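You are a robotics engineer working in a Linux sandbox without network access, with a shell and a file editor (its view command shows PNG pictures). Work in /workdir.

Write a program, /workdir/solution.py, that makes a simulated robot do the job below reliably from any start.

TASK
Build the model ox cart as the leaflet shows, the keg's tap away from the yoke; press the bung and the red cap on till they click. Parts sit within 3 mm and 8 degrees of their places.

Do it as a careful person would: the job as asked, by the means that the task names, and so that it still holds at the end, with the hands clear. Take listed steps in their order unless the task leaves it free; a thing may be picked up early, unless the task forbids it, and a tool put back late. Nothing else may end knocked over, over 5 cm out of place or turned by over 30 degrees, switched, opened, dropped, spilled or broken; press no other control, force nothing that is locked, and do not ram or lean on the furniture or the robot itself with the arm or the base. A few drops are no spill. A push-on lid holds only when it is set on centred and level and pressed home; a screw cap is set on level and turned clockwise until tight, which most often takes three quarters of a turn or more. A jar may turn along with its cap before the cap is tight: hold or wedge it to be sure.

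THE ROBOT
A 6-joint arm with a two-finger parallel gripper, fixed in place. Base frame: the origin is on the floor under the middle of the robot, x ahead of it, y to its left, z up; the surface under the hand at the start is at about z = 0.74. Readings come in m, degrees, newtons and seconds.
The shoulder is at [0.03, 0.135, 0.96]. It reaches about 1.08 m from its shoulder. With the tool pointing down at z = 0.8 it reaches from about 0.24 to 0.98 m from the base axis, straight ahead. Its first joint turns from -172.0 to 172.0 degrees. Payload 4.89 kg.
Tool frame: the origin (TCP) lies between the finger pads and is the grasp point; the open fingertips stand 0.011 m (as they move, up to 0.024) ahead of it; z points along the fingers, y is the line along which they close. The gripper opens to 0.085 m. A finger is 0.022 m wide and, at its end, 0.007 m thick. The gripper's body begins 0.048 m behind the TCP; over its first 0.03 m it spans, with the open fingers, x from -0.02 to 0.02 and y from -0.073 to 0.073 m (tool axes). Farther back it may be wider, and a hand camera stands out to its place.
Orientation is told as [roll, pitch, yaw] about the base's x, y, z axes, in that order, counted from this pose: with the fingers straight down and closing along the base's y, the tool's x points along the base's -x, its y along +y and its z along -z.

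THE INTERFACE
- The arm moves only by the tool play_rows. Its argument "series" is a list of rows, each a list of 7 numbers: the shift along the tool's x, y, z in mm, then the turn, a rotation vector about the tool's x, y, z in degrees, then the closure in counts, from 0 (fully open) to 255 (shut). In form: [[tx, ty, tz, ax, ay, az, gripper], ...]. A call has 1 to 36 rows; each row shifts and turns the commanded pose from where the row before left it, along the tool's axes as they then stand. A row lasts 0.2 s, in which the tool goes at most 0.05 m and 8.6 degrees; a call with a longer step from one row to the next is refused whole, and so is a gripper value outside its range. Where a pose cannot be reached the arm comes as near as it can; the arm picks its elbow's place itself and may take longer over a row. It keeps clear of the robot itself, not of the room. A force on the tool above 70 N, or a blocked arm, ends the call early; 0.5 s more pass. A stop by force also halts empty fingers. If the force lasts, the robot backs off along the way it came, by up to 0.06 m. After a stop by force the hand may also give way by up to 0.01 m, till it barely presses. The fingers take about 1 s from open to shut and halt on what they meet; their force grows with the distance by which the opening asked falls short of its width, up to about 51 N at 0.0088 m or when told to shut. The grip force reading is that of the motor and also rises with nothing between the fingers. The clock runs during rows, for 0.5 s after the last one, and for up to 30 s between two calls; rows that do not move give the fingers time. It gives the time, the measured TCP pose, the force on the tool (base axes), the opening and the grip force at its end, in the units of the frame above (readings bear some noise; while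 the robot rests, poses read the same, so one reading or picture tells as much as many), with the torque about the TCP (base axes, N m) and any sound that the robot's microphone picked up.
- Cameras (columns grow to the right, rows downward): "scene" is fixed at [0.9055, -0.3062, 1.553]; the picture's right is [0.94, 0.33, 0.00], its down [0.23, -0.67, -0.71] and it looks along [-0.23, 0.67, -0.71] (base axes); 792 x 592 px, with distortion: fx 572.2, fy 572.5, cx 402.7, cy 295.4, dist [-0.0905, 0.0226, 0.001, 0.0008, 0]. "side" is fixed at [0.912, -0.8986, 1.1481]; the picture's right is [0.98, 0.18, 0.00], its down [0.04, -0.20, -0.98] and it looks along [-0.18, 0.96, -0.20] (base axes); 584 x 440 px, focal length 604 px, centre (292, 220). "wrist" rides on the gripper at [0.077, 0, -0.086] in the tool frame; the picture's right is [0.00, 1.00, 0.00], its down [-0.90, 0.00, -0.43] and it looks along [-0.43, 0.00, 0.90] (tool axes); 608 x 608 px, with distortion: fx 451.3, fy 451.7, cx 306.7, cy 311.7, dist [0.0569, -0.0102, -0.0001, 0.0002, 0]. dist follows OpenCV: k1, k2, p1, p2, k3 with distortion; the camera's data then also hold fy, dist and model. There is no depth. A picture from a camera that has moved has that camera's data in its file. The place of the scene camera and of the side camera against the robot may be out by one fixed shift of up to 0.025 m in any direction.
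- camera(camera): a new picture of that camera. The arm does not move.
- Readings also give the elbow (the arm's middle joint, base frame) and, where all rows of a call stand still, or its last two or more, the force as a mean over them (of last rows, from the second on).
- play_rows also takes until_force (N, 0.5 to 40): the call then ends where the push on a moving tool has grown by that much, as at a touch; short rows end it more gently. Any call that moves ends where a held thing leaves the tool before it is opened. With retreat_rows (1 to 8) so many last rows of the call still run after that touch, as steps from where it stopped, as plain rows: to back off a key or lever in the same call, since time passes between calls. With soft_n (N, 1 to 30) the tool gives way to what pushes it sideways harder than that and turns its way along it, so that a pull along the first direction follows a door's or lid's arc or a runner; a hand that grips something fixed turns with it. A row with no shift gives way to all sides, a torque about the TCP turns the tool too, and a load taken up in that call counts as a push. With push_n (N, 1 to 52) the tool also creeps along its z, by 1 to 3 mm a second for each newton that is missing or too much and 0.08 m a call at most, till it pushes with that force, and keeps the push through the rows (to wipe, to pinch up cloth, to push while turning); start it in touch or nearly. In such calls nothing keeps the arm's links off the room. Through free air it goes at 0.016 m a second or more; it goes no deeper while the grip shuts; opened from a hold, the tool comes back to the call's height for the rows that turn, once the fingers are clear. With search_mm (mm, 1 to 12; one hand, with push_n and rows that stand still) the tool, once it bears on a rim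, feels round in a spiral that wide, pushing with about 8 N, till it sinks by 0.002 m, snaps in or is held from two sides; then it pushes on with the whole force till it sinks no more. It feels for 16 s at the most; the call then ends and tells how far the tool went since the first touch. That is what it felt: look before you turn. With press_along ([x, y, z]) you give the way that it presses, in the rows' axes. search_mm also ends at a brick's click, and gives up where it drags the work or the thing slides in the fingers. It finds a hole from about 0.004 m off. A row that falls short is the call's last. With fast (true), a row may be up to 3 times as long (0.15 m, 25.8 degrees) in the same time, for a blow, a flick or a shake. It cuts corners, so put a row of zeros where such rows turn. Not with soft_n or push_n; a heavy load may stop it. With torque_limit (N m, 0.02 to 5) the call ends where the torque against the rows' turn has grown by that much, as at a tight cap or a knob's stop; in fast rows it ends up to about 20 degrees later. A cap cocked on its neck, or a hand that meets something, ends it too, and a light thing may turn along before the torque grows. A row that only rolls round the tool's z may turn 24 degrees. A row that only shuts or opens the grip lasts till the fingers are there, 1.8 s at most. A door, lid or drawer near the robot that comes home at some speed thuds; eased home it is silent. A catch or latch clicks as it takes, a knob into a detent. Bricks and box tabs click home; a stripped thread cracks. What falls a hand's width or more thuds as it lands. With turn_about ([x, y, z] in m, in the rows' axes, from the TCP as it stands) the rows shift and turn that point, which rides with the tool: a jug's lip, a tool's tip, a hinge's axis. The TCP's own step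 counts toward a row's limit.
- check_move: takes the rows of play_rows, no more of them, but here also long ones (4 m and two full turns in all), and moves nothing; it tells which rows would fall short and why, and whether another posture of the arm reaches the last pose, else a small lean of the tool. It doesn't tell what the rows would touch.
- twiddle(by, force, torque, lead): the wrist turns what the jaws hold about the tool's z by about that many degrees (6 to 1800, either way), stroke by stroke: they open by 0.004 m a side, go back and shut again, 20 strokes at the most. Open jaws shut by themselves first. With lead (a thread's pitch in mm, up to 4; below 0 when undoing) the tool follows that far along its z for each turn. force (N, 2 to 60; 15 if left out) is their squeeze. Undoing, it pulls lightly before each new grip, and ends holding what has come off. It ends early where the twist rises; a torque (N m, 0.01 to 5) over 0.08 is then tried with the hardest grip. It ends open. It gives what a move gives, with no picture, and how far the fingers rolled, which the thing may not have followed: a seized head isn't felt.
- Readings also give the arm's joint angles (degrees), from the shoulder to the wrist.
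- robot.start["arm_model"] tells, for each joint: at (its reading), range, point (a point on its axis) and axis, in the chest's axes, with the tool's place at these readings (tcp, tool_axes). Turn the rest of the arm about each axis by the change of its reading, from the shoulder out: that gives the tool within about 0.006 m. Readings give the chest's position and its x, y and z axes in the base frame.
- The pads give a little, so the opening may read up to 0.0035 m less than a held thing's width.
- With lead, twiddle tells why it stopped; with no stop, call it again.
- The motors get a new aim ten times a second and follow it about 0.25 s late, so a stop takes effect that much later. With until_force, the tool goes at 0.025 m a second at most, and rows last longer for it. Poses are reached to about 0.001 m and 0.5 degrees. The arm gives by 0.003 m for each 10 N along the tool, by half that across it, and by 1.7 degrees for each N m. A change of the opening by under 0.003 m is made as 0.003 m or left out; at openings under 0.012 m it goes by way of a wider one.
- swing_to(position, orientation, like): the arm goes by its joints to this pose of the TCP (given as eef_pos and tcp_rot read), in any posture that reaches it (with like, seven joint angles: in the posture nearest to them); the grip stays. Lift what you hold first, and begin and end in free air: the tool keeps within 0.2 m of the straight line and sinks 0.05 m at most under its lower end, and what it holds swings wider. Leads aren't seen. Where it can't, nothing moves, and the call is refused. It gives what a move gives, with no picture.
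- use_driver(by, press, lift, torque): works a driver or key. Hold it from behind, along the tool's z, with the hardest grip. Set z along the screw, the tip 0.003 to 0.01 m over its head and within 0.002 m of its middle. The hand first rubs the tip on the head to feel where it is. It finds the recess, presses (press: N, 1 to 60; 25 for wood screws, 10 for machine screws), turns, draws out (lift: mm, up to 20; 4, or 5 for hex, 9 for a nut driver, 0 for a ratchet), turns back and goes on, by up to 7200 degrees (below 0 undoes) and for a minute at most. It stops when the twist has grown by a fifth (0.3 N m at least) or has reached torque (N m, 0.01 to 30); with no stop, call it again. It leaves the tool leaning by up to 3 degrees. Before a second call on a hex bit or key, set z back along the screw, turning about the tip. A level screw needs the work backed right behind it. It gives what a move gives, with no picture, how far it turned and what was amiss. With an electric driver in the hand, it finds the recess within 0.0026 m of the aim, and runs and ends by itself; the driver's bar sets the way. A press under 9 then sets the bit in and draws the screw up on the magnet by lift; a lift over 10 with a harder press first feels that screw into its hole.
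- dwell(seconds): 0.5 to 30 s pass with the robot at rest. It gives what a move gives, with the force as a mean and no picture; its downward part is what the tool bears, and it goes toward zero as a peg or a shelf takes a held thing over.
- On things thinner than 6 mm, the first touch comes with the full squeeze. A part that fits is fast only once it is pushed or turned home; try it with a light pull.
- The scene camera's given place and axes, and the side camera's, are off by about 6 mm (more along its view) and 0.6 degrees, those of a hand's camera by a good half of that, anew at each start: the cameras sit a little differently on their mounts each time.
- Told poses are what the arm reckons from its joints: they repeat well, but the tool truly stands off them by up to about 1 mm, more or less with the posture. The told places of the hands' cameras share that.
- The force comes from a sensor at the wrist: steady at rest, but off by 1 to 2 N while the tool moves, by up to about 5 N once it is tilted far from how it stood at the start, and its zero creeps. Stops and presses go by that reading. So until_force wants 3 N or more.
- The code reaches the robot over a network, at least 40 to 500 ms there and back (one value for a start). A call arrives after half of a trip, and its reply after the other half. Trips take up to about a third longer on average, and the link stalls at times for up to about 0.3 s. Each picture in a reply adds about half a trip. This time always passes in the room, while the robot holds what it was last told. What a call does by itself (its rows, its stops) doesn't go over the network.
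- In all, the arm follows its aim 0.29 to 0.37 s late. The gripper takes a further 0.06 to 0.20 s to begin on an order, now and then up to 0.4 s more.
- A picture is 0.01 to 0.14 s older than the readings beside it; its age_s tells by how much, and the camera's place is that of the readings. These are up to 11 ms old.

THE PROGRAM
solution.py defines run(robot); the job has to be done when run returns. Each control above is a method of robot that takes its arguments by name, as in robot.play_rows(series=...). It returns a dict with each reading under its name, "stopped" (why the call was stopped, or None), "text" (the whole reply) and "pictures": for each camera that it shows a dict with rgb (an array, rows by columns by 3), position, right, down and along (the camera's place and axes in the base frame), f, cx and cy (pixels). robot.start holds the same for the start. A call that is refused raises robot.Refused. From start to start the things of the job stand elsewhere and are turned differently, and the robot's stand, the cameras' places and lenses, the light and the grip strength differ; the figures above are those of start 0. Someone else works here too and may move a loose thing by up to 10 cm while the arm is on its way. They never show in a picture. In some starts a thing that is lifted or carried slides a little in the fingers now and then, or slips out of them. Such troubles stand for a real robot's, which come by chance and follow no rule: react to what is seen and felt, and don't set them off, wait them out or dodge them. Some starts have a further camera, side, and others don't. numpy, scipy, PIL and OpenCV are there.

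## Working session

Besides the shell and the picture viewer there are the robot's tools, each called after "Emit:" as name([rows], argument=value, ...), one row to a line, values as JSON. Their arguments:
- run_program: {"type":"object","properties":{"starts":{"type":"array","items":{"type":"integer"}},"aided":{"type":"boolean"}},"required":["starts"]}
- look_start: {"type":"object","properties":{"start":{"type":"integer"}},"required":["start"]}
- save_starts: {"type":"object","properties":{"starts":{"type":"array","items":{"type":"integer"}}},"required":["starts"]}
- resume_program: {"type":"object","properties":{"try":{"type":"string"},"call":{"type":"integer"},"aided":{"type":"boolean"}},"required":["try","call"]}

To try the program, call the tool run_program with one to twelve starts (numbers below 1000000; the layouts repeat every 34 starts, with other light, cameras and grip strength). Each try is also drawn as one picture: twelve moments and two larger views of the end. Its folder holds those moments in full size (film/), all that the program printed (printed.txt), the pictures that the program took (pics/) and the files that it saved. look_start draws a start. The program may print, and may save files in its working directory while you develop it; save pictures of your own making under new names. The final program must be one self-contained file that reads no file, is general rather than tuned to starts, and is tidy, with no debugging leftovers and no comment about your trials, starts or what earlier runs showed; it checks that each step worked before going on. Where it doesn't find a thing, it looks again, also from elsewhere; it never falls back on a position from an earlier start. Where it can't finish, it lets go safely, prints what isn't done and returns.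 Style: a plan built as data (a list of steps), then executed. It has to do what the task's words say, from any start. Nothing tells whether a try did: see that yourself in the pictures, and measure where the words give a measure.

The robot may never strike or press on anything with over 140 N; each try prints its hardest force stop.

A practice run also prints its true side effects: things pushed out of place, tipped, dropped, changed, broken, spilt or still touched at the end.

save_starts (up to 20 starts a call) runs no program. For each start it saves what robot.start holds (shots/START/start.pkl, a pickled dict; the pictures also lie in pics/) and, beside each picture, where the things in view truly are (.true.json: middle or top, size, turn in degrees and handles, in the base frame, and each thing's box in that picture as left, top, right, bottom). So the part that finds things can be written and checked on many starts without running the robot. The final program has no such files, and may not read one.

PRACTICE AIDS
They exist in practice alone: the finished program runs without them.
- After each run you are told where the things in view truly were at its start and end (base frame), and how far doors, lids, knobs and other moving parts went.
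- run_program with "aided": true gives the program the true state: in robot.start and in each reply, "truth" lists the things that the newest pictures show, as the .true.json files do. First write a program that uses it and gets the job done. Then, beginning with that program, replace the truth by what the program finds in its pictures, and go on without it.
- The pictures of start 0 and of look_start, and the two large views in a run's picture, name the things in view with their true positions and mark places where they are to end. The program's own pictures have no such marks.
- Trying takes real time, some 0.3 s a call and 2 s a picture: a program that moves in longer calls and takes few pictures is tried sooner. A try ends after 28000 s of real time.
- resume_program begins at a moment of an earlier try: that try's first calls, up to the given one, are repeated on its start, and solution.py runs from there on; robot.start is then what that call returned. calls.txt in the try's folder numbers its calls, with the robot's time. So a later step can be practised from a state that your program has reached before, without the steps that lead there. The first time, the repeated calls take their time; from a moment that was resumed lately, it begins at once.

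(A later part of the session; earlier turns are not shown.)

```bash
cd /workdir && cat src/h_scene.py src/g_grasp.py
```

```text
# ---------------------------------------------------------------- keeping track of the table

KIT = {"keg": 1, "saddle": 2, "pin": 2, "bung": 1, "cap": 1}
MIDDLE, SPAN = np.array([520.0, 520.0, TABLE]), 750

# Sweeps over the table: the hand's distance from the robot, its bearing, its yaw against that bearing, its slant.
SWEEPS = [
    [(500, b, 0, 0) for b in (80, 48, 16)] + [(790, b, 0, 0) for b in range(2, 85, 16)]
    + [(700, b, 0, 35) for b in (68, 52, 36, 20)],
    [(800, b, 90, 0) for b in range(65, -20, -16)] + [(560, b, 70, 0) for b in (-15, 10, 35, 60)]
    + [(560, b, -90, 0) for b in (100, 75, 50, 25)] + [(800, b, -90, 0) for b in range(25, 100, 16)],
]


class Thing:
    """Something on the table, the host that it sits in or on, if any, and whether its pose is in doubt."""

    def __init__(self, kind, T, host=None):
        self.kind, self.shape, self.T, self.host, self.doubted = kind, SHAPES[kind], T, host, False

    def rides(self, other):
        return self.host is not None and (self.host is other or self.host.rides(other))

    @property
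    def middle(self):
        return apply(self.T, self.shape.middle)


def looking(yaw, slant=0):
    """The hand pointing down, slanted the way that its camera looks."""
    return turn(Z, yaw) @ TOOL_DOWN @ turn(Y, -slant)


def pads_view(pictures, mount, opening):
    """The mean of some pictures, in which only the fingers stay sharp, with the camera placed to fit their pads."""
    view = View(dict(pictures[0], rgb=sum(np.float32(p["rgb"]) for p in pictures) / len(pictures)), mount)
    pads, here = pads_shape(opening), np.eye(4)
    shifts = np.array([pose(mount[:3, :3] @ v) for v in np.mgrid[-12:13, -10:11, -16:17].reshape(3, -1).T])
    view.T = inv(shifts[Trace(pads, here, view).support(shifts).argmax()]) @ mount
    view.T = inv(fit(pads, here, [view], stiffness((3, 3, 3, 0.5, 0.5, 0.5)), (), (4, 3, 2, 2), pivot=view.T[:3, 3])) @ view.T
    view.tool = here
    return view


def adjusted(mount, sights):
    """Refines the camera's mount together with the poses of sights, each a (shape, pose, views, others, spread)."""
    first, poses = [mount] + [s[1] for s in sights], [mount] + [s[1] for s in sights]
    stiff = 1 / np.square(np.concatenate([(4, 4, 4, 0.7, 0.7, 0.7)] + [s[4] for s in sights]))
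    for reach in (6, 4, 3, 2, 2):
        H, g = np.diag(stiff), stiff * np.concatenate([offset(T, U, 0 * X) for T, U in zip(poses, first)])
        for number, (shape, _, views, others, _) in enumerate(sights, 1):
            for view in views:
                view.T = view.tool @ poses[0]
                trace = Trace(shape, poses[number], view, others).search(reach)
                miss, weight, points, across = trace.errors(poses[number], max(1.5, 1.2 * reach))
                J = np.zeros((len(miss), len(stiff)))
                J[:, :6] = -gradient(points, across, view.T[:3, 3]) @ np.kron(np.eye(2), view.tool[:3, :3])
                J[:, 6 * number:6 * number + 6] = gradient(points, across, poses[number][:3, 3])
                weight = weight / (0.6 * reach) ** 2
                H, g = H + J.T @ (J * weight[:, None]), g + J.T @ (weight * miss)
        poses = [nudged(T, step) for T, step in zip(poses, np.linalg.solve(H, g).reshape(-1, 6))]
    return poses


class Scene:
    """What is known of the things, and the looking that keeps it up to date."""

    def __init__(self, robot):
        self.arm = Arm(robot)
        self.waypoint = self.arm.aim
        self.told = self.mount = inv(self.arm.at) @ camera_pose(robot.start["pictures"]["wrist"])
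        self.things, self.laid_out, self.decoys, self.palette = [], [], [], None
        self.held = self.in_hand = None

    def all(self, *kinds):
        return [t for t in self.things if t.kind in kinds]

    def bodies(self, *without):
        return [(t.shape, t.T) for t in self.things if t not in without and t is not self.held]

    def family(self, thing):
        return [t for t in self.things if t is thing or t.rides(thing)]

    def room(self, without=None):
        return Room(self.arm.kinematics, self.bodies(*self.family(without), *self.family(self.held)))

    def move(self, thing, T):
        for rider in self.things:
            if rider.host is thing:
                self.move(rider, T @ inv(thing.T) @ rider.T)
        thing.T = T

    def travel(self, T, wary=0):
        if np.isnan(self.arm.kinematics.joints(self.arm.aim)[0]):
            self.arm.line(self.waypoint)
        load = self.held and (self.held.shape, self.in_hand)
        poses = route(self.room(), self.arm.aim, T, self.arm.opening, load)
        if poses is None:
            raise Blocked("there is no free way for the arm")
        self.arm.follow(poses, wary)
        self.waypoint = T

    def view(self, picture):
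        tool = camera_pose(picture) @ inv(self.told)
        return View(picture, tool @ self.mount, tool, [(hand_shape(round(self.arm.opening), False), tool)])

    def look(self):
        return self.view(self.arm.picture())

    def tour(self, stops):
        """Pictures from those of some tool poses that the arm can get to."""
        self.arm.open_to(85)
        pictures = []
        for T in stops:
            try:
                self.travel(T)
            except Blocked:
                continue
            pictures.append(self.arm.picture())
        return pictures

    def sweep(self, number):
        return self.tour([pose(reach * heading(at) + (TABLE + 320) * Z, looking(at + yaw, slant))
                          for reach, at, yaw, slant in SWEEPS[number % len(SWEEPS)]])

    def vantages(self, thing, count, distance, slants=(0, 20)):
        """Tool poses from which the camera has a good look at a thing, from different sides."""
        room, others, target, options = self.room(), self.bodies(thing), thing.middle, []
        for yaw, slant, more in itertools.product(range(0, 360, 30), slants, (0, 70, 150)):
            R = looking(yaw, slant)
            along = R @ self.mount[:3, :3] @ unit((0, -0.1, 1))
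            T = pose(target - (distance + more) * along - R @ self.mount[:3, 3], R)
            options.append((0.6 * self.arm.kinematics.strain(T) + more / 50 + rotvec(R @ self.arm.aim[:3, :3].T)[2] ** 2 / 4e4, T, along))
        points = apply(thing.T, thing.shape.dots[::12])

        @functools.cache
        def flaw(number):
            T = options[number][1]
            if room.clearance(T, 85) < 19:
                return np.inf
            hidden = np.zeros(len(points), bool)
            for shape, U in others:
                hidden |= shape.hides(apply(inv(U), points), apply(inv(U) @ T, self.mount[:3, 3]))
            return 10 * hidden.mean()

        chosen = []
        for _ in range(count):
            costs = [cost + sum(max(0, 50 - angle(along, options[c][2])) / 7 for c in chosen) for cost, _, along in options]
            best = (np.inf, None)
            for number in np.argsort(costs):
                if costs[number] < best[0] and number not in chosen:
                    best = min(best, (costs[number] + flaw(number), number), key=lambda b: b[0])
            if best[1] is not None:
                chosen.append(best[1])
        return [options[number][1] for number in chosen]

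    def views_of(self, thing, count, distance, slants=(0, 20)):
        return [self.view(p) for p in self.tour(self.vantages(thing, count, distance, slants))]

    def spot(self, kind, views, centre=MIDDLE, span=SPAN, thing=None):
        """The merit and the pose of a thing in the views: of a known one, or else of one more of its kind."""
        others = self.bodies(*self.family(thing))
        fixtures = [(t.shape, t.T) for t in self.all("frame", *RACKS) if kind in PINCHES]
        starts = ([thing.T] if thing else []) + guesses(kind, views, others, fixtures, self.palette, centre, span)
        starts = [T for T in starts if all(np.linalg.norm(apply(T, SHAPES[kind].middle) - d) > 15 for d in self.decoys)]
        return best_fit(kind, starts, views, others, self.palette)

    def add_fixtures(self, views):
        for kind in ("frame", *RACKS):
            if not self.all(kind):
                value, T = self.spot(kind if kind == "frame" else "full " + kind, views)
                if value > 0.5:
                    rack = Thing(kind, T)
                    self.things += [rack] + [Thing(RACKS[kind], T @ U, rack) for _, U in SEATS.get(RACKS.get(kind), [])]
        for _ in range(2 - len(self.all("leaflet"))):
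            others = self.bodies()
            hems = guesses("hem", views, others, [], self.palette, MIDDLE, SPAN)
            value, T = max((leaflet_at(hem, views, others, self.palette) for hem in hems), key=lambda f: f[0], default=(0, None))
            if value > 0.35:
                self.things.append(Thing("leaflet", T))

    def add_parts(self, views):
        for kind, count in KIT.items():
            for _ in range(count - len(self.all(kind))):
                value, T = self.spot(kind, views)
                self.things.append(Thing(kind, T if value > 0.3 else pose(MIDDLE - 100 * Z)))

    def calibrate(self, pads, views):
        fixtures = self.all("frame", *RACKS)
        sights = [(t.shape, t.T, views, self.bodies(t), (5, 5, 1, 0.05, 0.05, 3)) for t in fixtures]
        sights.append((pads_shape(round(self.arm.opening, 1)), np.eye(4), [pads], (), (0.6, 0.6, 0.3, 0.2, 0.15, 0.4)))
        mount, *poses, shift = adjusted(self.mount, sights)
        for thing, T in zip(fixtures, poses):
            self.move(thing, T)
        for view in views:
            view.T = view.tool @ mount
        self.mount, self.told = inv(shift) @ mount, inv(shift) @ self.told
        self.arm.reckon_from(shift)

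    def survey(self):
        """Finds how the camera sits, the cart's frame, the racks, the leaflets and the loose parts."""
        pictures = self.sweep(0)
        pads = pads_view(pictures, self.told, round(self.arm.opening, 1))
        self.mount, views = pads.T, []
        for number in range(1, len(SWEEPS) + 1):
            views += [self.view(p) for p in pictures]
            self.palette = palette_from(views)
            self.add_fixtures(views)
            if len(self.all("frame", *RACKS)) > len(RACKS) or number == len(SWEEPS):
                break
            pictures = self.sweep(number)
        if not self.all("frame"):
            raise Setback("the cart's frame is not to be seen")
        views += self.views_of(self.all("frame")[0], 4, 340, [0])
        self.calibrate(pads, views)
        self.add_parts(views)
        self.laid_out = self.bodies()

    def inspect(self, thing):
        """Looks at a thing from close by. Gives the views if it is where it was thought to be, or near it."""
        for _ in range(2):
            views = self.views_of(thing, 3 if thing.kind == "keg" else 2, 170 + 1.1 * thing.shape.radius)
            value, T = self.spot(thing.kind, views, thing.middle, 125, thing)
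            if value < 0.5:
                return None
            moved = np.linalg.norm(apply(T, thing.shape.middle) - thing.middle)
            self.move(thing, T)
            if moved < 35:
                break
        thing.doubted = False
        return views

    def locate(self, thing):
        """Looks for a thing where it was last, then round about, then all over the table."""
        self.decoys = []
        if self.inspect(thing):
            return
        for number in range(-1, len(SWEEPS)):
            if number < 0:
                views, region = self.views_of(thing, 3, 400, (0, 25)), (thing.middle, 320)
            else:
                views, region = [self.view(p) for p in self.sweep(number + 1)], (MIDDLE, SPAN)
            for _ in range(3):
                value, T = self.spot(thing.kind, views, *region, thing)
                if value < 0.35:
                    break
                self.move(thing, T)
                if self.inspect(thing):
                    return
                self.decoys.append(apply(T, thing.shape.middle))
        raise Setback(f"a {thing.kind} is not to be seen")

    def refresh(self):
        """Looks over the table for things that have been moved."""
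        views = [self.view(p) for p in self.sweep(0)]
        for thing in self.things:
            others = self.bodies(thing)
            if not thing.host and thing.kind != "leaflet" and merit(thing.shape, thing.T, views, others, self.palette) < 0.4:
                value, T = self.spot(thing.kind, views, thing.middle, 130, thing)
                if value > 0.4:
                    self.move(thing, T)
        self.add_fixtures(views)

    def refit(self, thing, views, spread, others, reaches=(8, 5, 3, 2)):
        """Corrects a thing's pose from some views, and tells whether they show it there."""
        T = fit(thing.shape, thing.T, views, stiffness(spread), others, reaches)
        seen = merit(thing.shape, T, views, others, self.palette) > 0.4
        if seen:
            self.move(thing, T)
        return seen

    def free_places(self, part, count):
        """Bare bits of table among the things, handy for the arm, on which a part can be laid down."""
        grid = np.c_[np.mgrid[0:1000:25, -100:1000:25].reshape(2, -1).T, np.full(40 * 44, TABLE)]
        known = ConvexHull(np.concatenate([apply(T, shape.corners)[:, :2] for shape, T in self.bodies() + self.laid_out]))
        inside = -(grid[:, :2] @ known.equations[:, :2].T + known.equations[:, 2]).max(1)
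        space = np.min([gaps(grid + up * Z, self.bodies(part), 200) for up in (1, 60, 120)], 0) - part.shape.radius
        costs = np.abs(np.linalg.norm(grid[:, :2], axis=1) - 640) / 8 - np.minimum(space, 80)
        costs += np.linalg.norm(grid - part.middle, axis=1) / 12 - np.minimum(inside, 70)
        costs[(space < 12) | (inside < 10 + part.shape.radius / 2)] = np.inf
        places = []
        while len(places) < count and costs.min() < np.inf:
            places.append(grid[costs.argmin()])
            costs[np.linalg.norm(grid - places[-1], axis=1) < 105] = np.inf
        return places


# ---------------------------------------------------------------- choosing grasps

# The fingers close along axis on a width about centre, their tips one of the depths beyond it, at one of the leans.
# A rough pinch leaves open how the part lies in the fingers, so it only serves to fetch a part from an awkward place.
Pinch = namedtuple("Pinch", "centre axis width depths cost leans rough", defaults=[range(0, 360, 15), False])
Grasp = namedtuple("Grasp", "T pinch cost")
Stance = namedtuple("Stance", "cost tool way opening")
Move = namedtuple("Move", "cost grasp take put origin site")

LIFT = 30 * Z
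STEEP, BACKWARD = (0, 15, 30, 37.5, 45, 52.5, 60, 75, 90), (105, 120, 135, 150)


def askew(z, diameter, length, skews):
    """Rough pinches, not square to its axis, of a cylinder whose middle is at z."""
    return [Pinch((0, 0, z), turn(X, sign * skew) @ Y, round(np.abs(heading(skew)) @ (diameter, length, 0)), (3.5, 2.2),
                  7 + min(skew, 90 - skew) / 10, range(45, 136, 15), True) for skew in skews for sign in (-1, 1)]


PINCHES = {
    "wheel": [Pinch((0, 44, 0), Z, 12, (14,), 0, [180]), Pinch((0, 0, 11), Y, 28, (3,), 4, STEEP)],
    "pin": [Pinch((0, 0, z), Y, 13, (5, 3.5), (z - 9.5) / 4, STEEP) for z in (9.5, 12, 14.5, 16)]
    + [Pinch((0, 0, 9.5), Y, 13, (3.5,), 2, BACKWARD), Pinch((0, 0, -1), Z, 42, (4, 3), 5, [0])]
    + askew(9.5, 13, 18, (12, 25, 40)) + askew(-1, 4, 42, [78]),
    "bung": [Pinch((0, 0, z), Y, 18, (5, 3.5), (z - 8.5) / 4, STEEP) for z in (8.5, 11, 13.5)]
    + [Pinch((0, 0, z), Y, 18, (3.5,), 4 - z / 3.5, (*BACKWARD, 180)) for z in (7, 3)] + [Pinch((0, 0, 4.5), Z, 25, (5, 3.5), 3, [0])]
    + askew(7.5, 18, 15, (15, 30, 45)) + askew(5, 13, 24, (60, 75)),
    "cap": [Pinch((0, 0, 7.5), Y, 18, (5, 3.5), 0, (*STEEP, *BACKWARD, 180)), Pinch((0, 0, 11.5), Y, 18, (3.5,), 3, STEEP),
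            Pinch((0, 0, 10), Z, 20, (4,), 5, [0])] + askew(8, 18, 14, (20, 45)),
    "stake": [Pinch((0, 0, 63), Y, 12.2, (10, 5, 3.5), 0, STEEP), Pinch((0, 0, 40), Y, 12.5, (5, 3.5), 3, STEEP + BACKWARD),
              Pinch((0, 0, 12), Y, 13, (3.5,), 5, (60, 90, 120))],
    "saddle": [Pinch((0, 0, 6), X, 14, (4,), 0), Pinch((0, 18, 7), X, 14, (5,), 1.5),
               Pinch((0, 0, 10), Y, 58, (7, 4), 2), Pinch((0, 0, -1.5), Z, 19, (4,), 5)],
    "yoke": [Pinch((0, 0, 7), X, 20, (4.5,), 0), Pinch((0, 45, 11), X, 20, (7,), 3), Pinch((0, 45, 11), Z, 14, (6,), 5)],
    "keg": [Pinch((0, 0, 0), turn(X, roll) @ Y, 57, (12, 6), 0.7 * (roll % 22.5 > 0)) for roll in np.arange(0, 180, 11.25)]
    + [Pinch((-27, 0, 0), turn(X, roll) @ Y, 55.5, (8,), 4) for roll in np.arange(0, 180, 22.5)],
}

# The turns about its own z axis after which a part looks as before.
ROUND = ("wheel", "pin", "bung", "cap", "stake")
SPINS = {kind: np.array([pose(R=turn(Z, a)) for a in range(0, 360, 15 if kind in ROUND else 360 if kind == "keg" else 180)])
         for kind in PINCHES}
SPINS["wheel"] = np.r_[SPINS["wheel"], SPINS["wheel"] @ pose(R=turn(X, 180))]


def nearest_alike(kind, goal, T):
    """Of the poses in which a part looks as it does at the goal, the one nearest to T."""
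    if kind not in ROUND:
        return min(goal @ SPINS[kind], key=lambda U: apart(U, T)[1])
    axis = -goal[:3, 2] if kind == "wheel" and goal[:3, 2] @ T[:3, 2] < 0 else goal[:3, 2]
    return pose(goal[:3, 3], swing(T[:3, 2], axis) @ T[:3, :3])


@functools.cache
def grasps(kind):
    """The tool poses, in a part's own frame, at which the fingers fit round it."""
    found, part = [], Room(None, [(SHAPES[kind], np.eye(4))])
    for pinch in PINCHES[kind]:
        first = np.cross(pinch.axis, X if abs(pinch.axis[0]) < 0.5 else -Y)
        for lean in pinch.leans:
            z = turn(pinch.axis, lean) @ first
            for (rank, depth), aside in itertools.product(enumerate(pinch.depths), (0, -3.8, 3.8, -7.5, 7.5)):
                R = axes(z, pinch.axis)
                T = pose(pinch.centre + R @ (aside, 0, depth - fingertip(pinch.width)), R)
                if part.gap(hand_shape(round(pinch.width + 6)), T, 2) > 0.5:
                    cost = pinch.cost + 0.5 * rank + abs(aside) / 7
                    found += [Grasp(T, pinch, cost), Grasp(T @ pose(R=turn(Z, 180)), pinch, cost)]
    return found, np.array([g.T for g in found]), np.array([g.cost for g in found])


class Site:
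    """A part's pose at which the hand takes it or lets it go.

    out is the shift that frees the part from there, shunned lists tool poses that have not worked, and step is the
    step that fits the part there, if it is not just put down.
    """

    def __init__(self, room, kind, T, out=LIFT, shunned=(), step=None):
        self.room, self.kind, self.T, self.out, self.step, self.known = room, kind, T, out, step, {}
        if kind in ROUND and abs(T[2, 2]) < 0.97:
            T = pose(T[:3, 3], axes(T[:3, 2], np.cross(Z, T[:3, 2])))
        all_grasps, from_tool, _ = grasps(kind)
        self.spun = T @ SPINS[kind]
        upward = self.spun[:, 2] @ from_tool
        widths, rough = np.array([(g.pinch.width + 4.5, g.pinch.rough) for g in all_grasps]).T[..., None]
        lowest = upward @ (0, 0, 0, 1) + fingertip(widths) * upward[..., 2] - 11 * np.abs(upward[..., 0]) \
            - (widths / 2 + 7.5) * np.abs(upward[..., 1])
        possible = (upward[..., 2] < -0.42) & (lowest > TABLE + 0.5)
        possible &= (rough == 0) | (np.abs(upward[..., 1]) < 0.27) & (abs(T[2, 2]) < 0.5)
        numbers, spins = np.nonzero(possible)
        tools = self.spun[spins] @ from_tool[numbers]
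        costs = room.kinematics.strain(tools) + 3 * np.maximum(tools[:, 2, :3] @ (-0.67, 0, 0.74) + 0.5, 0)
        for tool in shunned:
            costs += 4 * ((tools[:, :3, :3] * tool[:3, :3]).sum((1, 2)) > 2.9)
        self.costs = np.full(possible.shape, np.inf, np.float32)
        self.costs[possible] = costs
        self.least = self.costs.min(1)

    def stance(self, number, width):
        """The best way to stand at the part with one of its grasps, or None."""
        if number not in self.known:
            found = []
            for i in np.argsort(self.costs[number]):
                if self.costs[number, i] >= min([np.inf] + [s.cost - 0.3 for s in found]):
                    break
                found += self.tried(self.spun[i] @ grasps(self.kind)[1][number], self.costs[number, i], width)
            self.known[number] = min(found, key=lambda s: s.cost, default=None)
            self.least[number] = min([np.inf] + [s.cost for s in found])
        return self.known[number]

    def tried(self, tool, cost, width):
        def least(poses, opening):
            found = np.inf
            for T in poses:
                found = min(found, self.room.clearance(T, opening))
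                if found < 0.9:
                    break
            return found

        shut = least([tool, shifted(tool, self.out), shifted(tool, self.out / 2)], width)
        if shut >= 0.9:
            upward = unit(Z - tool[2, 1] * tool[:3, 1])
            for extra, (play, way) in enumerate(itertools.product((11, 7, 4.5), (upward, -tool[:3, 2]))):
                apart_ = least([shifted(tool, s * way) for s in (0, 12, 26, 42)], width + play)
                if apart_ >= 0.9:
                    tight = max(0, 1 - min(shut, apart_) / 6)
                    return [Stance(cost + 0.5 * extra + 2.5 * tight ** 2, tool, way, width + play)]
        return []


def shared_grasp(here, there, patience=300):
    """The best move from one site to another with one grasp, or None."""
    all_grasps, _, costs = grasps(here.kind)
    bounds, best = costs + here.least + there.least, None
    for number in np.argsort(bounds):
        if bounds[number] >= (best.cost - 0.5 if best else np.inf) or not patience:
            break
        grasp = all_grasps[number]
        a = here.stance(number, grasp.pinch.width)
        b = a and there.stance(number, grasp.pinch.width)
        patience -= bool(a)
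        if b and (not best or grasp.cost + a.cost + b.cost < best.cost):
            best = Move(grasp.cost + a.cost + b.cost, grasp, a, b, here, there)
    return best


def first_move(sites, patience=150):
    """The first move of the easiest way from the first site to the last, with regrasps at any of the others.

    Moves are priced by a guess until they are on the best way, and only then worked out.
    """
    base, last, moves = grasps(sites[0].kind)[2], len(sites) - 1, {}
    ease = np.array([np.exp(-2 * site.least - base) for site in sites], np.float32)
    costs = 2.5 - np.log(ease @ ease.T + 1e-30) / 2
    for _ in range(patience):
        efforts = np.where(costs < 30, 3 + costs + costs ** 2 / 20, np.inf) + [5 * bool(site.step) for site in sites]
        to_go = np.r_[np.full(last, np.inf), 0]
        for _ in range(6):
            to_go = np.minimum(to_go, (efforts + to_go).min(1))
        if to_go[0] == np.inf:
            return None
        way = [0]
        while way[-1] != last:
            way.append(np.argmin(efforts[way[-1]] + to_go))
        leg = next((leg for leg in [(way[-2], last), *zip(way, way[1:])] if leg not in moves), None)
        if not leg:
            return moves[0, way[1]]
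        moves[leg] = shared_grasp(sites[leg[0]], sites[leg[1]])
        for i in leg:
            ease[i] = np.exp(-2 * sites[i].least - base)
            costs[i] = costs[:, i] = 2.5 - np.log(ease @ ease[i] + 1e-30) / 2
        for leg, move in moves.items():
            costs[leg] = move.cost if move else np.inf
```

```bash
cd /workdir && cat src/f_arm.py src/z_dev.py; cat lg.sh; ls runs/013_start0; cat runs/013_start0/printed.txt | head -60
```

```text
# ---------------------------------------------------------------- moving the arm

class Setback(Exception):
    """Something went otherwise than planned; the step can be tried again."""


class Blocked(Setback):
    """No way was found for the arm, so it has not moved."""


class Room:
    """The things that the robot has to keep clear of."""

    def __init__(self, kinematics, bodies):
        self.kinematics, self.bodies = kinematics, bodies
        self.clouds = [apply(T, shape.cloud) for shape, T in bodies]
        self.boxes = np.array([(c.min(0), c.max(0)) for c in self.clouds]).reshape(-1, 2, 3)

    def around(self, points, limit):
        return np.flatnonzero(np.all((self.boxes[:, 0] < points.max(0) + limit) & (self.boxes[:, 1] > points.min(0) - limit), 1))

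    def gap(self, shape, T, limit=20):
        corners = apply(T, shape.corners)
        near = self.around(corners, limit)
        if not len(near):
            return limit
        return min(gaps(np.concatenate([self.clouds[i] for i in near]), [(shape, T)], limit).min(),
                   gaps(corners, [self.bodies[i] for i in near], limit).min())

    def clearance(self, tool, opening, load=None):
        """The least distance of the arm, the hand and its load (shape, pose in the hand) from everything else."""
        q = self.kinematics.joints(tool)
        if np.isnan(q[0]):
            return -np.inf
        elbow, first, second, third = self.kinematics.links(q)[1]
        balls = np.concatenate([np.linspace(a, b, 6) for a, b in [
            ((elbow + first) / 2, first), (first + 0.2 * (first - second), second), (second + 0.2 * (second - third), third),
            (third - 20 * tool[:3, 2], third + 40 * tool[:3, 2])]])
        found = [gaps(balls, [self.bodies[i] for i in self.around(balls, 80)], 80).min() - 58, balls[:, 2].min() - TABLE - 62]
        for shape, T in [(hand_shape(round(opening)), tool)] + ([(load[0], tool @ load[1])] if load else []):
            height = (shape.corners @ T[2, :3]).min() + T[2, 3] - TABLE
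            found += [self.gap(shape, T), height + 4 * (height > 0.85)]
        return min(found)


def paced(path, longest=44.0, count=1):
    """Poses along a path over 0..1, one for each row, that start and stop gently."""
    while True:
        s = np.linspace(0, 1, count + 1)
        poses = [path(x) for x in 0.25 * s + 0.75 * s * s * (3 - 2 * s)]
        worst = max(max(d / longest, a / 7.8) for d, a in map(apart, poses, poses[1:]))
        if worst <= 1:
            return poses[1:]
        count = int(count * min(worst, 3)) + 1


def route(room, A, B, opening, load=None):
    """Rows' poses from A to B: up as far as needed, across by the joints, and down. None if there is no way."""
    kinematics = room.kinematics

    def clear(poses, margin):
        middles = [between(a, b, 0.5) for a, b in zip(poses, poses[1:])]
        return all(room.clearance(T, opening, load) >= margin for T in poses + middles)

    def lifts(T):
        """Poses above T, drawn in where they would be out of reach, for as long as the way up to them is free."""
        margin = min(room.clearance(T, opening, load) - 1, 3)
        found = [T]
        while found[-1][2, 3] < TABLE + 400:
            ups = [shifted(found[-1], 25 * Z - pull * unit(T[:3, 3] * (1, 1, 0))) for pull in (0, 10, 25, 50, -25)]
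            up = next((U for U in ups if kinematics.joints(U)[2] > 18 and clear([found[-1], U], margin)), None)
            if up is None:
                break
            found.append(up)
        return found

    def leg(poses):
        along = lambda s: between(poses[min(int(s), len(poses) - 2)], poses[min(int(s), len(poses) - 2) + 1], s - min(int(s), len(poses) - 2))
        return paced(lambda s: along(s * (len(poses) - 1))) if len(poses) > 1 else []

    if np.isnan(kinematics.joints(np.array([A, B]))).any():
        return None
    ups, downs = lifts(A), lifts(B)
    lowest = 180 if np.linalg.norm((A - B)[:2, 3]) > 150 else 0
    for height in TABLE + np.arange(lowest, 420, 30):
        i, j = (min(np.searchsorted([T[2, 3] for T in side], height), len(side) - 1) for side in (ups, downs))
        qa, qb = kinematics.joints(np.array([ups[i], downs[j]]))
        across = paced(lambda s: kinematics.links(qa + s * (qb - qa))[0])
        if clear([ups[i]] + across, 8 if len(across) < 4 else 16):
            return leg(ups[:i + 1]) + across + leg(downs[j::-1])
    return None


class Arm:
    """Drives the robot, and keeps track of the pose that it was last told (aim) and the one that it reads (at)."""

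    def __init__(self, robot):
        self.robot, self.kinematics, self.pads, self.clicked = robot, Kinematics(robot.start), np.eye(4), False
        self.read(robot.start)
        self.aim, self.closure = self.at, 0

    def reckon_from(self, pads):
        """Takes the place where the pads truly are for the tool frame."""
        self.pads, self.aim, self.at = self.pads @ pads, self.aim @ pads, self.at @ pads

    def read(self, reply):
        self.at, self.opening = told_pose(reply) @ self.pads, 1000 * reply["gripper_width"]
        self.force = np.array(reply["contact_force"])
        self.listen(reply)

    def listen(self, reply):
        self.clicked |= bool(re.search("heard:.*(snap|click)", reply["text"]))

    def picture(self):
        reply = self.robot.camera(camera="wrist")
        self.listen(reply)
        return reply["pictures"]["wrist"]

    def play(self, poses, **options):
        """Runs through the poses, one a row, and tells whether it got to the end."""
        for first in range(0, len(poses), 36):
            some = poses[first:first + 36]
            steps = [self.pads @ inv(a) @ b @ inv(self.pads) for a, b in zip([self.aim] + some, some)]
            rows = [[*D[:3, 3].tolist(), *rotvec(D[:3, :3]).tolist(), self.closure] for D in steps]
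            try:
                reply = self.robot.play_rows(series=rows, **options)
            except self.robot.Refused as refusal:
                raise Setback(f"the robot refused a move: {refusal}")
            self.read(reply)
            if reply["stopped"] or "out of reach" in reply["text"]:
                self.aim = self.at
                return False
            self.aim = some[-1]
        return True

    def follow(self, poses, wary=0):
        """A move through free air, which over its last wary millimetres would end at a touch."""
        first = max([0] + [i + 1 for i, T in enumerate(poses) if apart(T, poses[-1])[0] >= wary])
        if wary:
            arrived = self.play(poses[:first]) and self.play(poses[first:] + poses[-1:], until_force=12)
        else:
            arrived = self.play(poses + poses[-1:])
        if not arrived:
            raise Setback("the arm was stopped on its way")
        far, turned = apart(self.aim, self.at)
        if far > 1.6 or turned > 0.8:
            self.aim = self.at
        else:
            self.aim = between(self.aim, self.at, 0.3)

    def line(self, T, longest=30.0):
        self.follow(paced(lambda s: between(self.aim, T, s), longest))

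    def feel(self, T, force, step=2.5):
        """Goes straight to T in short rows, and tells whether it met something on the way."""
        far, turned = apart(self.aim, T)
        count = int(max(far / step, turned / 2)) + 1
        return not self.play([between(self.aim, T, (i + 1) / count) for i in range(count)] + [T], until_force=force)

    def open_to(self, opening):
        closure = int(np.clip(round((85.3 - opening) / 0.3355), 0, 255))
        if closure != self.closure:
            self.closure = closure
            self.play([self.aim])

    def shut(self):
        self.closure = 255
        self.play([self.aim, self.aim])


# ======== dev hooks
import pickle, time, traceback, os
np.set_printoptions(precision=2, suppress=True, linewidth=200)
LOG = open('log.txt', 'w'); EV = []; T0 = time.time(); NP = [0]; B = [None]; NC = [0]
def P(*a): print(f'[{NC[0]} p{NP[0]} {time.time()-T0:.0f}s]', *a, file=LOG, flush=True)
def d6(A, Bb): return np.r_[Bb[:3, 3] - A[:3, 3], rotvec(Bb[:3, :3] @ A[:3, :3].T)]
def wrap(cls, name):
    def deco(f):
        old = getattr(cls, name)
        setattr(cls, name, lambda self, *a, **k: f(old, self, *a, **k))
    return deco
def snap(tag, **k):
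    sc = B[0].scene
    EV.append(dict(tag=tag, pic=NP[0], call=NC[0], mount=sc.mount, told=sc.told, opening=sc.arm.opening, in_hand=sc.in_hand, held=sc.things.index(sc.held) if sc.held else None,
                   fitted={n: sc.things.index(t) for n, t in B[0].done.items() if t in sc.things},
                   things=[(t.kind, t.T, sc.things.index(t.host) if t.host in sc.things else None) for t in sc.things], **k))
    pickle.dump(EV, open('ev.pkl', 'wb'))
AG = [0, 0]; _agreement = agreement
def agreement(shape, *a):
    r = _agreement(shape, *a)
    if B[0] and B[0].scene.held and shape is B[0].scene.held.shape: AG[:] = max(AG[0], r[0]), AG[1] + 1
    return r
class Spy:
    def __init__(s, r): s.r = r; s.start = r.start; s.Refused = r.Refused; s.truth = None
    def camera(s, **k):
        r = s.r.camera(**k); NP[0] += 1; NC[0] += 1; p = r['pictures'][k['camera']]; s.truth = r.get('truth')
        os.makedirs('mine', exist_ok=True)
        pickle.dump(dict(p, rgb=cv2.imencode('.jpg', np.asarray(p['rgb']), [1, 98, cv2.IMWRITE_JPEG_SAMPLING_FACTOR, cv2.IMWRITE_JPEG_SAMPLING_FACTOR_444])[1], truth=s.truth), open(f'mine/{NP[0]}.pkl', 'wb')); return r
    def play_rows(s, **k):
        r = s.r.play_rows(**k); NC[0] += 1
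        extra = [l for l in r['text'].split('\n') if not l.startswith(('t:', 'eef', 'tcp', 'contact', 'wrist', 'grip', 'joint', 'elbow', 'chest', 'mean', 'stopped in row'))]
        if extra or (r['stopped'] and 'as was asked' not in r['stopped']): P('  TEXT', r['stopped'], extra, r['contact_force'])
        return r
@wrap(Builder, '__init__')
def _(old, s, robot): old(s, Spy(robot)); B[0] = s
@wrap(Scene, 'survey')
def _(old, s):
    old(s); P('survey', s.mount[:3, 3], d6(np.eye(4), s.arm.pads), [(t.kind, t.middle[:2].round().tolist()) for t in s.things if not t.host]); snap('survey'); pickle.dump(s.palette.astype('f2'), open('pal.pkl', 'wb'))
@wrap(Scene, 'spot')
def _(old, s, kind, views, *a, **k):
    v, T = old(s, kind, views, *a, **k); th = k.get('thing') or (a[2] if len(a) > 2 else None)
    P('  spot', kind, len(views), round(v, 2), '' if T is None else d6(th.T, T) if th else T[:3, 3].round()); snap('spot', kind=kind, n=len(views), T=T); return v, T
@wrap(Scene, 'refit')
def _(old, s, thing, view, spread, others, *a):
    T = thing.T; ok = old(s, thing, view, spread, others, *a)
    P('  refit', thing.kind, ok, round(merit(thing.shape, thing.T, view, others, s.palette), 2), d6(T, thing.T)); snap('refit'); return ok
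@wrap(Builder, 'take')
def _(old, s, part):
    move = s.move
    P('take', part.kind, part.middle, 'cost', round(move.cost, 1), 'tilt', round(angle(move.take.tool[:3, 2], -Z)), round(angle(move.put.tool[:3, 2], -Z)), move.grasp.pinch[:3], 'open', move.take.opening, move.put.opening)
    old(s, part); P('  held', round(s.arm.opening, 1), s.arm.force, d6(inv(move.grasp.T), s.scene.in_hand))
@wrap(Builder, 'sight')
def _(old, s, *a):
    T = s.scene.in_hand; AG[:] = 0, 0; r = old(s, *a); P('  sight', round(AG[0], 2), AG[1], d6(T, s.scene.in_hand)); snap('sight'); return r
@wrap(Arm, 'feel')
def _(old, s, T, force, *a):
    e = d6(s.aim, s.at); r = old(s, T, force, *a); P('  feel', force, r, 'before', e[:3], 'after', d6(T, s.at), s.force); return r
@wrap(Builder, 'sits')
def _(old, s, step, part, views):
    r = old(s, step, part, views); g = nearest_alike(part.kind, s.goal(step)[0], part.T); D = inv(g) @ part.T
    P('  sits', part.kind, r, round(merit(part.shape, part.T, views, s.scene.bodies(part), s.scene.palette), 2), D[:3, 3], rotvec(D[:3, :3])); snap('sits'); return r
@wrap(Arm, 'play')
def _(old, s, poses, **o):
    a = s.at; r = old(s, poses, **o)
    if 'push_n' in o: P('  push', o['push_n'], d6(a, s.at)[:3], s.force)
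    return r
@wrap(Builder, 'build')
def _(old, s):
    r = old(s); snap('end'); return r
_run = run
def run(robot):
    try: _run(robot)
    except Exception: P(traceback.format_exc()); print(traceback.format_exc()[-600:])
    P('end')
_print = print
def print(*a, **k):
    _print(*a, **k)
    if 'file' not in k: P('PRINT', *a)
#!/bin/bash
# lg.sh run from to [grep -v pattern]
f=$(ls -d runs/$(printf %03d ${1%%_*})_start$( [[ $1 == *_* ]] && echo ${1##*_} || echo '*') | head -1)/log.txt
awk -v a=$2 -v b=$3 '{n=substr($1,2)+0; if(n>=a&&n<=b)print}' $f | grep -v "feel 40 False\|feel 15 False\|${4:-zzzz}" | sed 's/array(//g; s/  */ /g; s/\[ /[/g' | cut -c1-${W:-170}
calls.txt
ev.pkl
film
film.png
log.txt
mine
pal.pkl
pics
printed.txt
solution.py
fit bung: a bung is not to be seen
fit bung: a bung is not to be seen
fit bung: a bung is not to be seen
fit bung: a bung is not to be seen
fit bung: a bung is not to be seen
fit bung: a bung is not to be seen
fit bung: a bung is not to be seen
fit bung: a bung is not to be seen
fit bung: a bung is not to be seen
fit bung: a bung is not to be seen
Not done: fit bung, press bung, check cart, fit stake, fit stake, fit stake, fit stake, fit stake, fit stake, fit yoke, fit cap, press cap, check cart
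```

```bash
cd /workdir && grep -n "take bung\|PRINT" runs/013_start0/log.txt | head -20; echo; grep -n "take bung\|PRINT" runs/013_start29/log.txt | head -30
```

```text
129:[226 p62 765s] take bung [1036.29  118.85  749.58] cost 11.3 tilt 17 7 ((0, 0, 5), array([0.  , 0.26, 0.97]), 27) open 38 38
137:[245 p65 813s] take bung [650.16 226.31 749.04] cost 8.8 tilt 60 30 ((0, 0, 11), array([0., 1., 0.]), 18) open 29 29
161:[348 p111 1006s] PRINT fit bung: a bung is not to be seen
169:[430 p150 1129s] PRINT fit bung: a bung is not to be seen
176:[533 p200 1238s] PRINT fit bung: a bung is not to be seen
184:[614 p239 1329s] PRINT fit bung: a bung is not to be seen
199:[713 p286 1447s] PRINT fit bung: a bung is not to be seen
213:[833 p344 1655s] PRINT fit bung: a bung is not to be seen
224:[924 p387 1801s] PRINT fit bung: a bung is not to be seen
234:[1010 p428 1946s] PRINT fit bung: a bung is not to be seen
247:[1126 p484 2130s] PRINT fit bung: a bung is not to be seen
260:[1221 p529 2298s] PRINT fit bung: a bung is not to be seen
262:[1223 p529 2301s] PRINT Not done: fit bung, press bung, check cart, fit stake, fit stake, fit stake, fit stake, fit stake, fit stake, fit yoke, fit cap, press cap, check cart

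128:[231 p63 764s] take bung [739.8  295.73 749.59] cost 12.0 tilt 15 8 ((0, 0, 5), array([ 0.  ,  0.5 , -0.87]), 27) open 38 38
136:[251 p66 815s] take bung [525.85 199.66 749.18] cost 8.9 tilt 60 30 ((0, 0, 11), array([0., 1., 0.]), 18) open 29 29
154:[347 p108 992s] PRINT fit bung: a bung is not to be seen
159:[363 p115 1045s] PRINT fit bung: the hand can't get at the bung
168:[469 p167 1187s] PRINT fit bung: a bung is not to be seen
177:[556 p208 1295s] PRINT fit bung: a bung is not to be seen
182:[575 p215 1340s] PRINT fit bung: the hand can't get at the bung
186:[607 p230 1396s] PRINT fit bung: the hand can't get at the bung
189:[614 p232 1431s] PRINT fit bung: the hand can't get at the bung
192:[620 p234 1464s] PRINT fit bung: the hand can't get at the bung
196:[653 p249 1546s] PRINT fit bung: the hand can't get at the bung
204:[737 p288 1703s] PRINT fit bung: a bung is not to be seen
206:[739 p288 1706s] PRINT Not done: fit bung, press bung, check cart, fit stake, fit stake, fit stake, fit stake, fit stake, fit stake, fit yoke, fit cap, press cap, check cart
```

```bash
cd /workdir && sed -n 124,161p runs/013_start0/log.txt | sed 's/array(//g; s/  */ /g' | cut -c1-200; echo; sed -n 124,160p runs/013_start29/log.txt | sed 's/array(//g; s/  */ /g' | cut -c1-200
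```

```text
[218 p59 748s] feel 9 False before [-0.11 -0.16 0.19] after [ 0.33 -0.12 2.77 0.06 0.09 -0.02] [-0.6 -0.7 4.9]
[220 p59 752s] feel 15 False before [ 0.43 -0.23 2.77] after [ 0.25 -0.31 0.47 0.13 0.16 -0.02] [-0.3 0.1 0.2]
[221 p60 753s] refit frame True 0.9 [ 0.07 0.05 -0.13 0.02 0.03 -0.01]
[221 p60 753s] sits keg True 0.91 [-0.42 0.09 0.42] [ 0.15 0.07 -0.08]
[226 p62 762s] spot bung 2 0.88 [-0.48 -0.03 0.66 0.42 0.46 1.45]
[226 p62 765s] take bung [1036.29 118.85 749.58] cost 11.3 tilt 17 7 ((0, 0, 5), [0. , 0.26, 0.97]), 27) open 38 38
[229 p63 774s] refit bung True 0.89 [ 0.41 0.02 -0.41 -0.74 0.57 -1.3 ]
[232 p63 779s] feel 8 False before [-0.07 -0.03 -0.45] after [-0.58 -0.2 -0.72 0.03 -0.24 0.22] [ 0.4 -0.6 0.5]
[234 p63 783s] feel 40 False before [-0.58 -0.21 -0.62] after [-0.68 -0.71 -0.22 0.06 -0.14 -0.28] [ 0.2 -0.1 -0.9]
[234 p63 783s] held 26.9 [ 0.2 -0.1 -0.9] [-0.53 -0. -0.41 -0. 0.27 0. ]
[238 p63 800s] feel 7 False before [-0.09 -0.44 -0.64] after [ 0.07 0.27 1.29 0.01 0.05 -0.09] [-0.8 -0.8 4.6]
[240 p63 803s] feel 15 False before [0.07 0.27 1.29] after [ 0.84 0.75 -0.56 0.01 0.05 -0.09] [-0.1 -0.5 -0.3]
[245 p65 812s] spot bung 2 0.92 [ 0.56 1.25 0.43 -106.66 105.88 0.23]
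[245 p65 813s] take bung [650.16 226.31 749.04] cost 8.8 tilt 60 30 ((0, 0, 11), [0., 1., 0.]), 18) open 29 29
[248 p66 819s] refit bung True 0.93 [ 0.24 -0.63 -0.15 -0.03 -0.19 -0.1 ]
[251 p66 823s] feel 8 False before [0.44 0.13 0.4 ] after [-0.07 -0.12 1.37 -0.06 0.23 0.17] [ 0.1 -0.4 1.2]
[253 p66 828s] feel 40 False before [-0.07 -0.12 1.37] after [ 0.23 0.38 0.87 -0.06 0.23 0.17] [-0.2 0.2 0.3]
[253 p66 828s] held 17.1 [-0.2 0.2 0.3] [-1.23 -0. 0.72 0. -0.12 0. ]
[256 p67 841s] sight 0.86 1 [-0.05 -0. 0.28 0.25 -0.29 -0.18]
[256 p67 841s] refit keg True 0.89 [-0.11 0.6 0.2 -0.12 0.08 0.09]
[258 p67 847s] feel 9 True before [-0.33 0.11 0.11] after [ 0.22 0.54 10.56 0.18 -0.34 0.05] [0.4 0. 1.5]
[259 p67 849s] TEXT None ['heard: thud'] [0.8, 0.0, -0.2]
[260 p67 851s] TEXT None ['heard: thud, thud, thud'] [0.2, -0.5, -0.3]
[260 p67 851s] feel 15 False before [0. 0. 0.] after [-0.21 -0.39 -1.3 0. 0. 0. ] [ 0.2 -0.5 -0.3]
[261 p68 852s] refit keg True 0.89 [ 0.41 0.28 -0.19 0.18 -0.11 -0.1 ]
[261 p68 852s] sits bung False 0.05 [-0.34 -0.32 8.84] [ 0.15 0.17 -0. ]
[266 p70 862s] spot bung 2 0.28 [ -5.98 65.71 -67. 75.74 -21.78 55.95]
[266 p70 862s] refit keg False 0.0 [0. 0. 0. 0. 0. 0.]
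[266 p70 862s] sits bung False 0.0 [-0.34 -0.32 8.84] [ 0.15 0.17 -0. ]
[270 p72 871s] spot bung 2 0.27 [-23.62 72.16 -64.41 52.78 -39.36 10.48]
[276 p75 884s] spot bung 3 0.26 [15.38 18.31 0.08 -9.38 3.2 1.07]
[314 p94 945s] spot bung 19 0.2 [-12.81 68.82 -57.8 175.12 -41.32 0.51]
[340 p107 984s] spot bung 13 0.36 [ -67.79 -402.57 -168.66 63.36 -63.55 2.55]
[344 p109 994s] spot bung 2 0.21 [ 66.96 -115.38 -0.41 -0.54 -0.09 -116.77]
[344 p109 996s] spot bung 13 0.36 [ 60.01 -3.03 -5.53 -17.34 32.88 -27.46]
[348 p111 1005s] spot bung 2 0.08 [-42.91 -72.5 5.24 51.28 2.97 152.12]
[348 p111 1006s] spot bung 13 0.19 [ -2.36 -41.33 4.5 -18.82 49.94 2.95]
[348 p111 1006s] PRINT fit bung: a bung is not to be seen

[225 p60 745s] feel 15 False before [0. 0. 0.] after [-0.21 0.09 -0.5 0. 0. 0. ] [-0.3 -0.1 -0.7]
[226 p61 746s] refit frame True 0.79 [ 0.1 -0.22 0.22 0.04 -0.02 0. ]
[226 p61 746s] sits keg True 0.78 [0.18 0.7 0.47] [0.15 0.25 0.19]
[231 p63 757s] spot bung 2 0.82 [-0.24 -0.42 -0.02 -0.08 -0.06 0.32]
[231 p63 764s] take bung [739.8 295.73 749.59] cost 12.0 tilt 15 8 ((0, 0, 5), [ 0. , 0.5 , -0.87]), 27) open 38 38
[236 p64 781s] refit bung True 0.77 [-0.55 0.15 -0.04 0.05 -0.11 -0.5 ]
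[238 p64 785s] feel 8 False before [ 0.15 -0.22 0.39] after [-0.61 0.57 0.46 0.16 0.08 0.1 ] [0.5 0.3 1.5]
[240 p64 789s] feel 40 False before [-0.51 0.57 0.66] after [-0.51 1.27 -0.14 0.16 0.08 0.1 ] [1.3 0.3 0.8]
[240 p64 789s] held 27.1 [1.3 0.3 0.8] [ 0.96 0. 0.43 -0. 0.18 -0. ]
[244 p64 802s] feel 7 True before [-0.21 1.02 0.07] after [ 0.3 0.56 2.4 -0.05 0.11 -0.28] [0.1 0.8 2.1]
[246 p64 805s] feel 15 False before [0. 0. 0.] after [0.77 0.28 0.05 0. 0. 0. ] [0.1 0.4 0.7]
[251 p66 814s] spot bung 2 0.88 [ 0.97 0.03 0.32 0.28 0.25 -0.76]
[251 p66 815s] take bung [525.85 199.66 749.18] cost 8.9 tilt 60 30 ((0, 0, 11), [0., 1., 0.]), 18) open 29 29
[254 p67 823s] refit bung True 0.92 [ 0.53 -0.76 -0.25 -0.16 -0.22 0.29]
[257 p67 828s] feel 8 False before [0.22 0.07 0.26] after [-0.09 0.1 0.78 0.26 0. -0.14] [2.4 0.1 2.3]
[259 p67 832s] feel 40 False before [-0.09 0.1 0.78] after [ 0.11 0.3 1.18 0.26 0. -0.14] [2.6 0.8 1. ]
[259 p67 832s] held 17.3 [2.6 0.8 1. ] [-0.84 0. 0.28 -0. -0.19 -0. ]
[262 p68 845s] sight 0.81 1 [-0.44 0.01 -0.14 0.05 -0.56 -0.03]
[262 p68 845s] refit keg True 0.86 [-0.15 0.21 -0.03 -0.55 -0.04 0.14]
[264 p68 852s] feel 9 True before [ 0.12 -0.6 0.43] after [ 0.38 -0.7 9.11 0.15 -0.44 0.05] [ 0.7 -2.3 2.1]
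[266 p68 856s] feel 15 False before [ 0. -0.2 -0.9] after [-0.41 0.01 -0.6 -0.36 0.35 0. ] [ 1. -1.8 -1.1]
[267 p69 857s] refit keg True 0.86 [ 1.44 -0.52 -0.16 0.06 0.1 -0.03]
[267 p69 857s] sits bung False 0.03 [ 0.7 -0.62 7.38] [ 0.32 0.44 -0. ]
[272 p71 866s] spot bung 2 0.22 [-104.1 60.12 -168.03 63.44 -62.61 0.74]
[272 p71 866s] refit keg False 0.0 [0. 0. 0. 0. 0. 0.]
[272 p71 866s] sits bung False 0.0 [ 0.7 -0.62 7.38] [ 0.32 0.44 -0. ]
[276 p73 874s] spot bung 2 0.2 [-101.04 80.05 -168.16 100.67 27.57 91.11]
[283 p76 892s] spot bung 3 0.25 [ 1.53 58.98 -55.43 175.55 -38.42 0.56]
[321 p95 952s] spot bung 19 0.21 [ 8.89 53.42 -64.51 -0.11 0.63 -54.27]
[347 p108 992s] spot bung 13 0.23 [ 14.08 -368.14 -165.94 48.42 159.25 -6.12]
[347 p108 992s] PRINT fit bung: a bung is not to be seen
[349 p108 995s] feel 10 False before [-0.1 0.2 -0.1] after [-0.2 0.2 0.5 0. -0. 0.1] [ 1.9 -2.2 -1.3]
[353 p110 1004s] spot bung 2 0.17 [ 91.94 -78.25 -51.7 38.37 -153.65 18.82]
[359 p113 1017s] spot bung 3 0.43 [-39.53 -18.69 -73.88 -3.2 -86.11 -73.88]
[363 p115 1026s] spot bung 2 0.53 [ 1.91 -0.39 -1.12 0.1 0.09 0.87]
[363 p115 1045s] PRINT fit bung: the hand can't get at the bung
[365 p115 1058s] feel 10 False before [ 0. -0.1 -0. ] after [ 0.1 0.2 -0.2 0. 0.1 -0. ] [ 1.1 -1.1 -0.9]
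```

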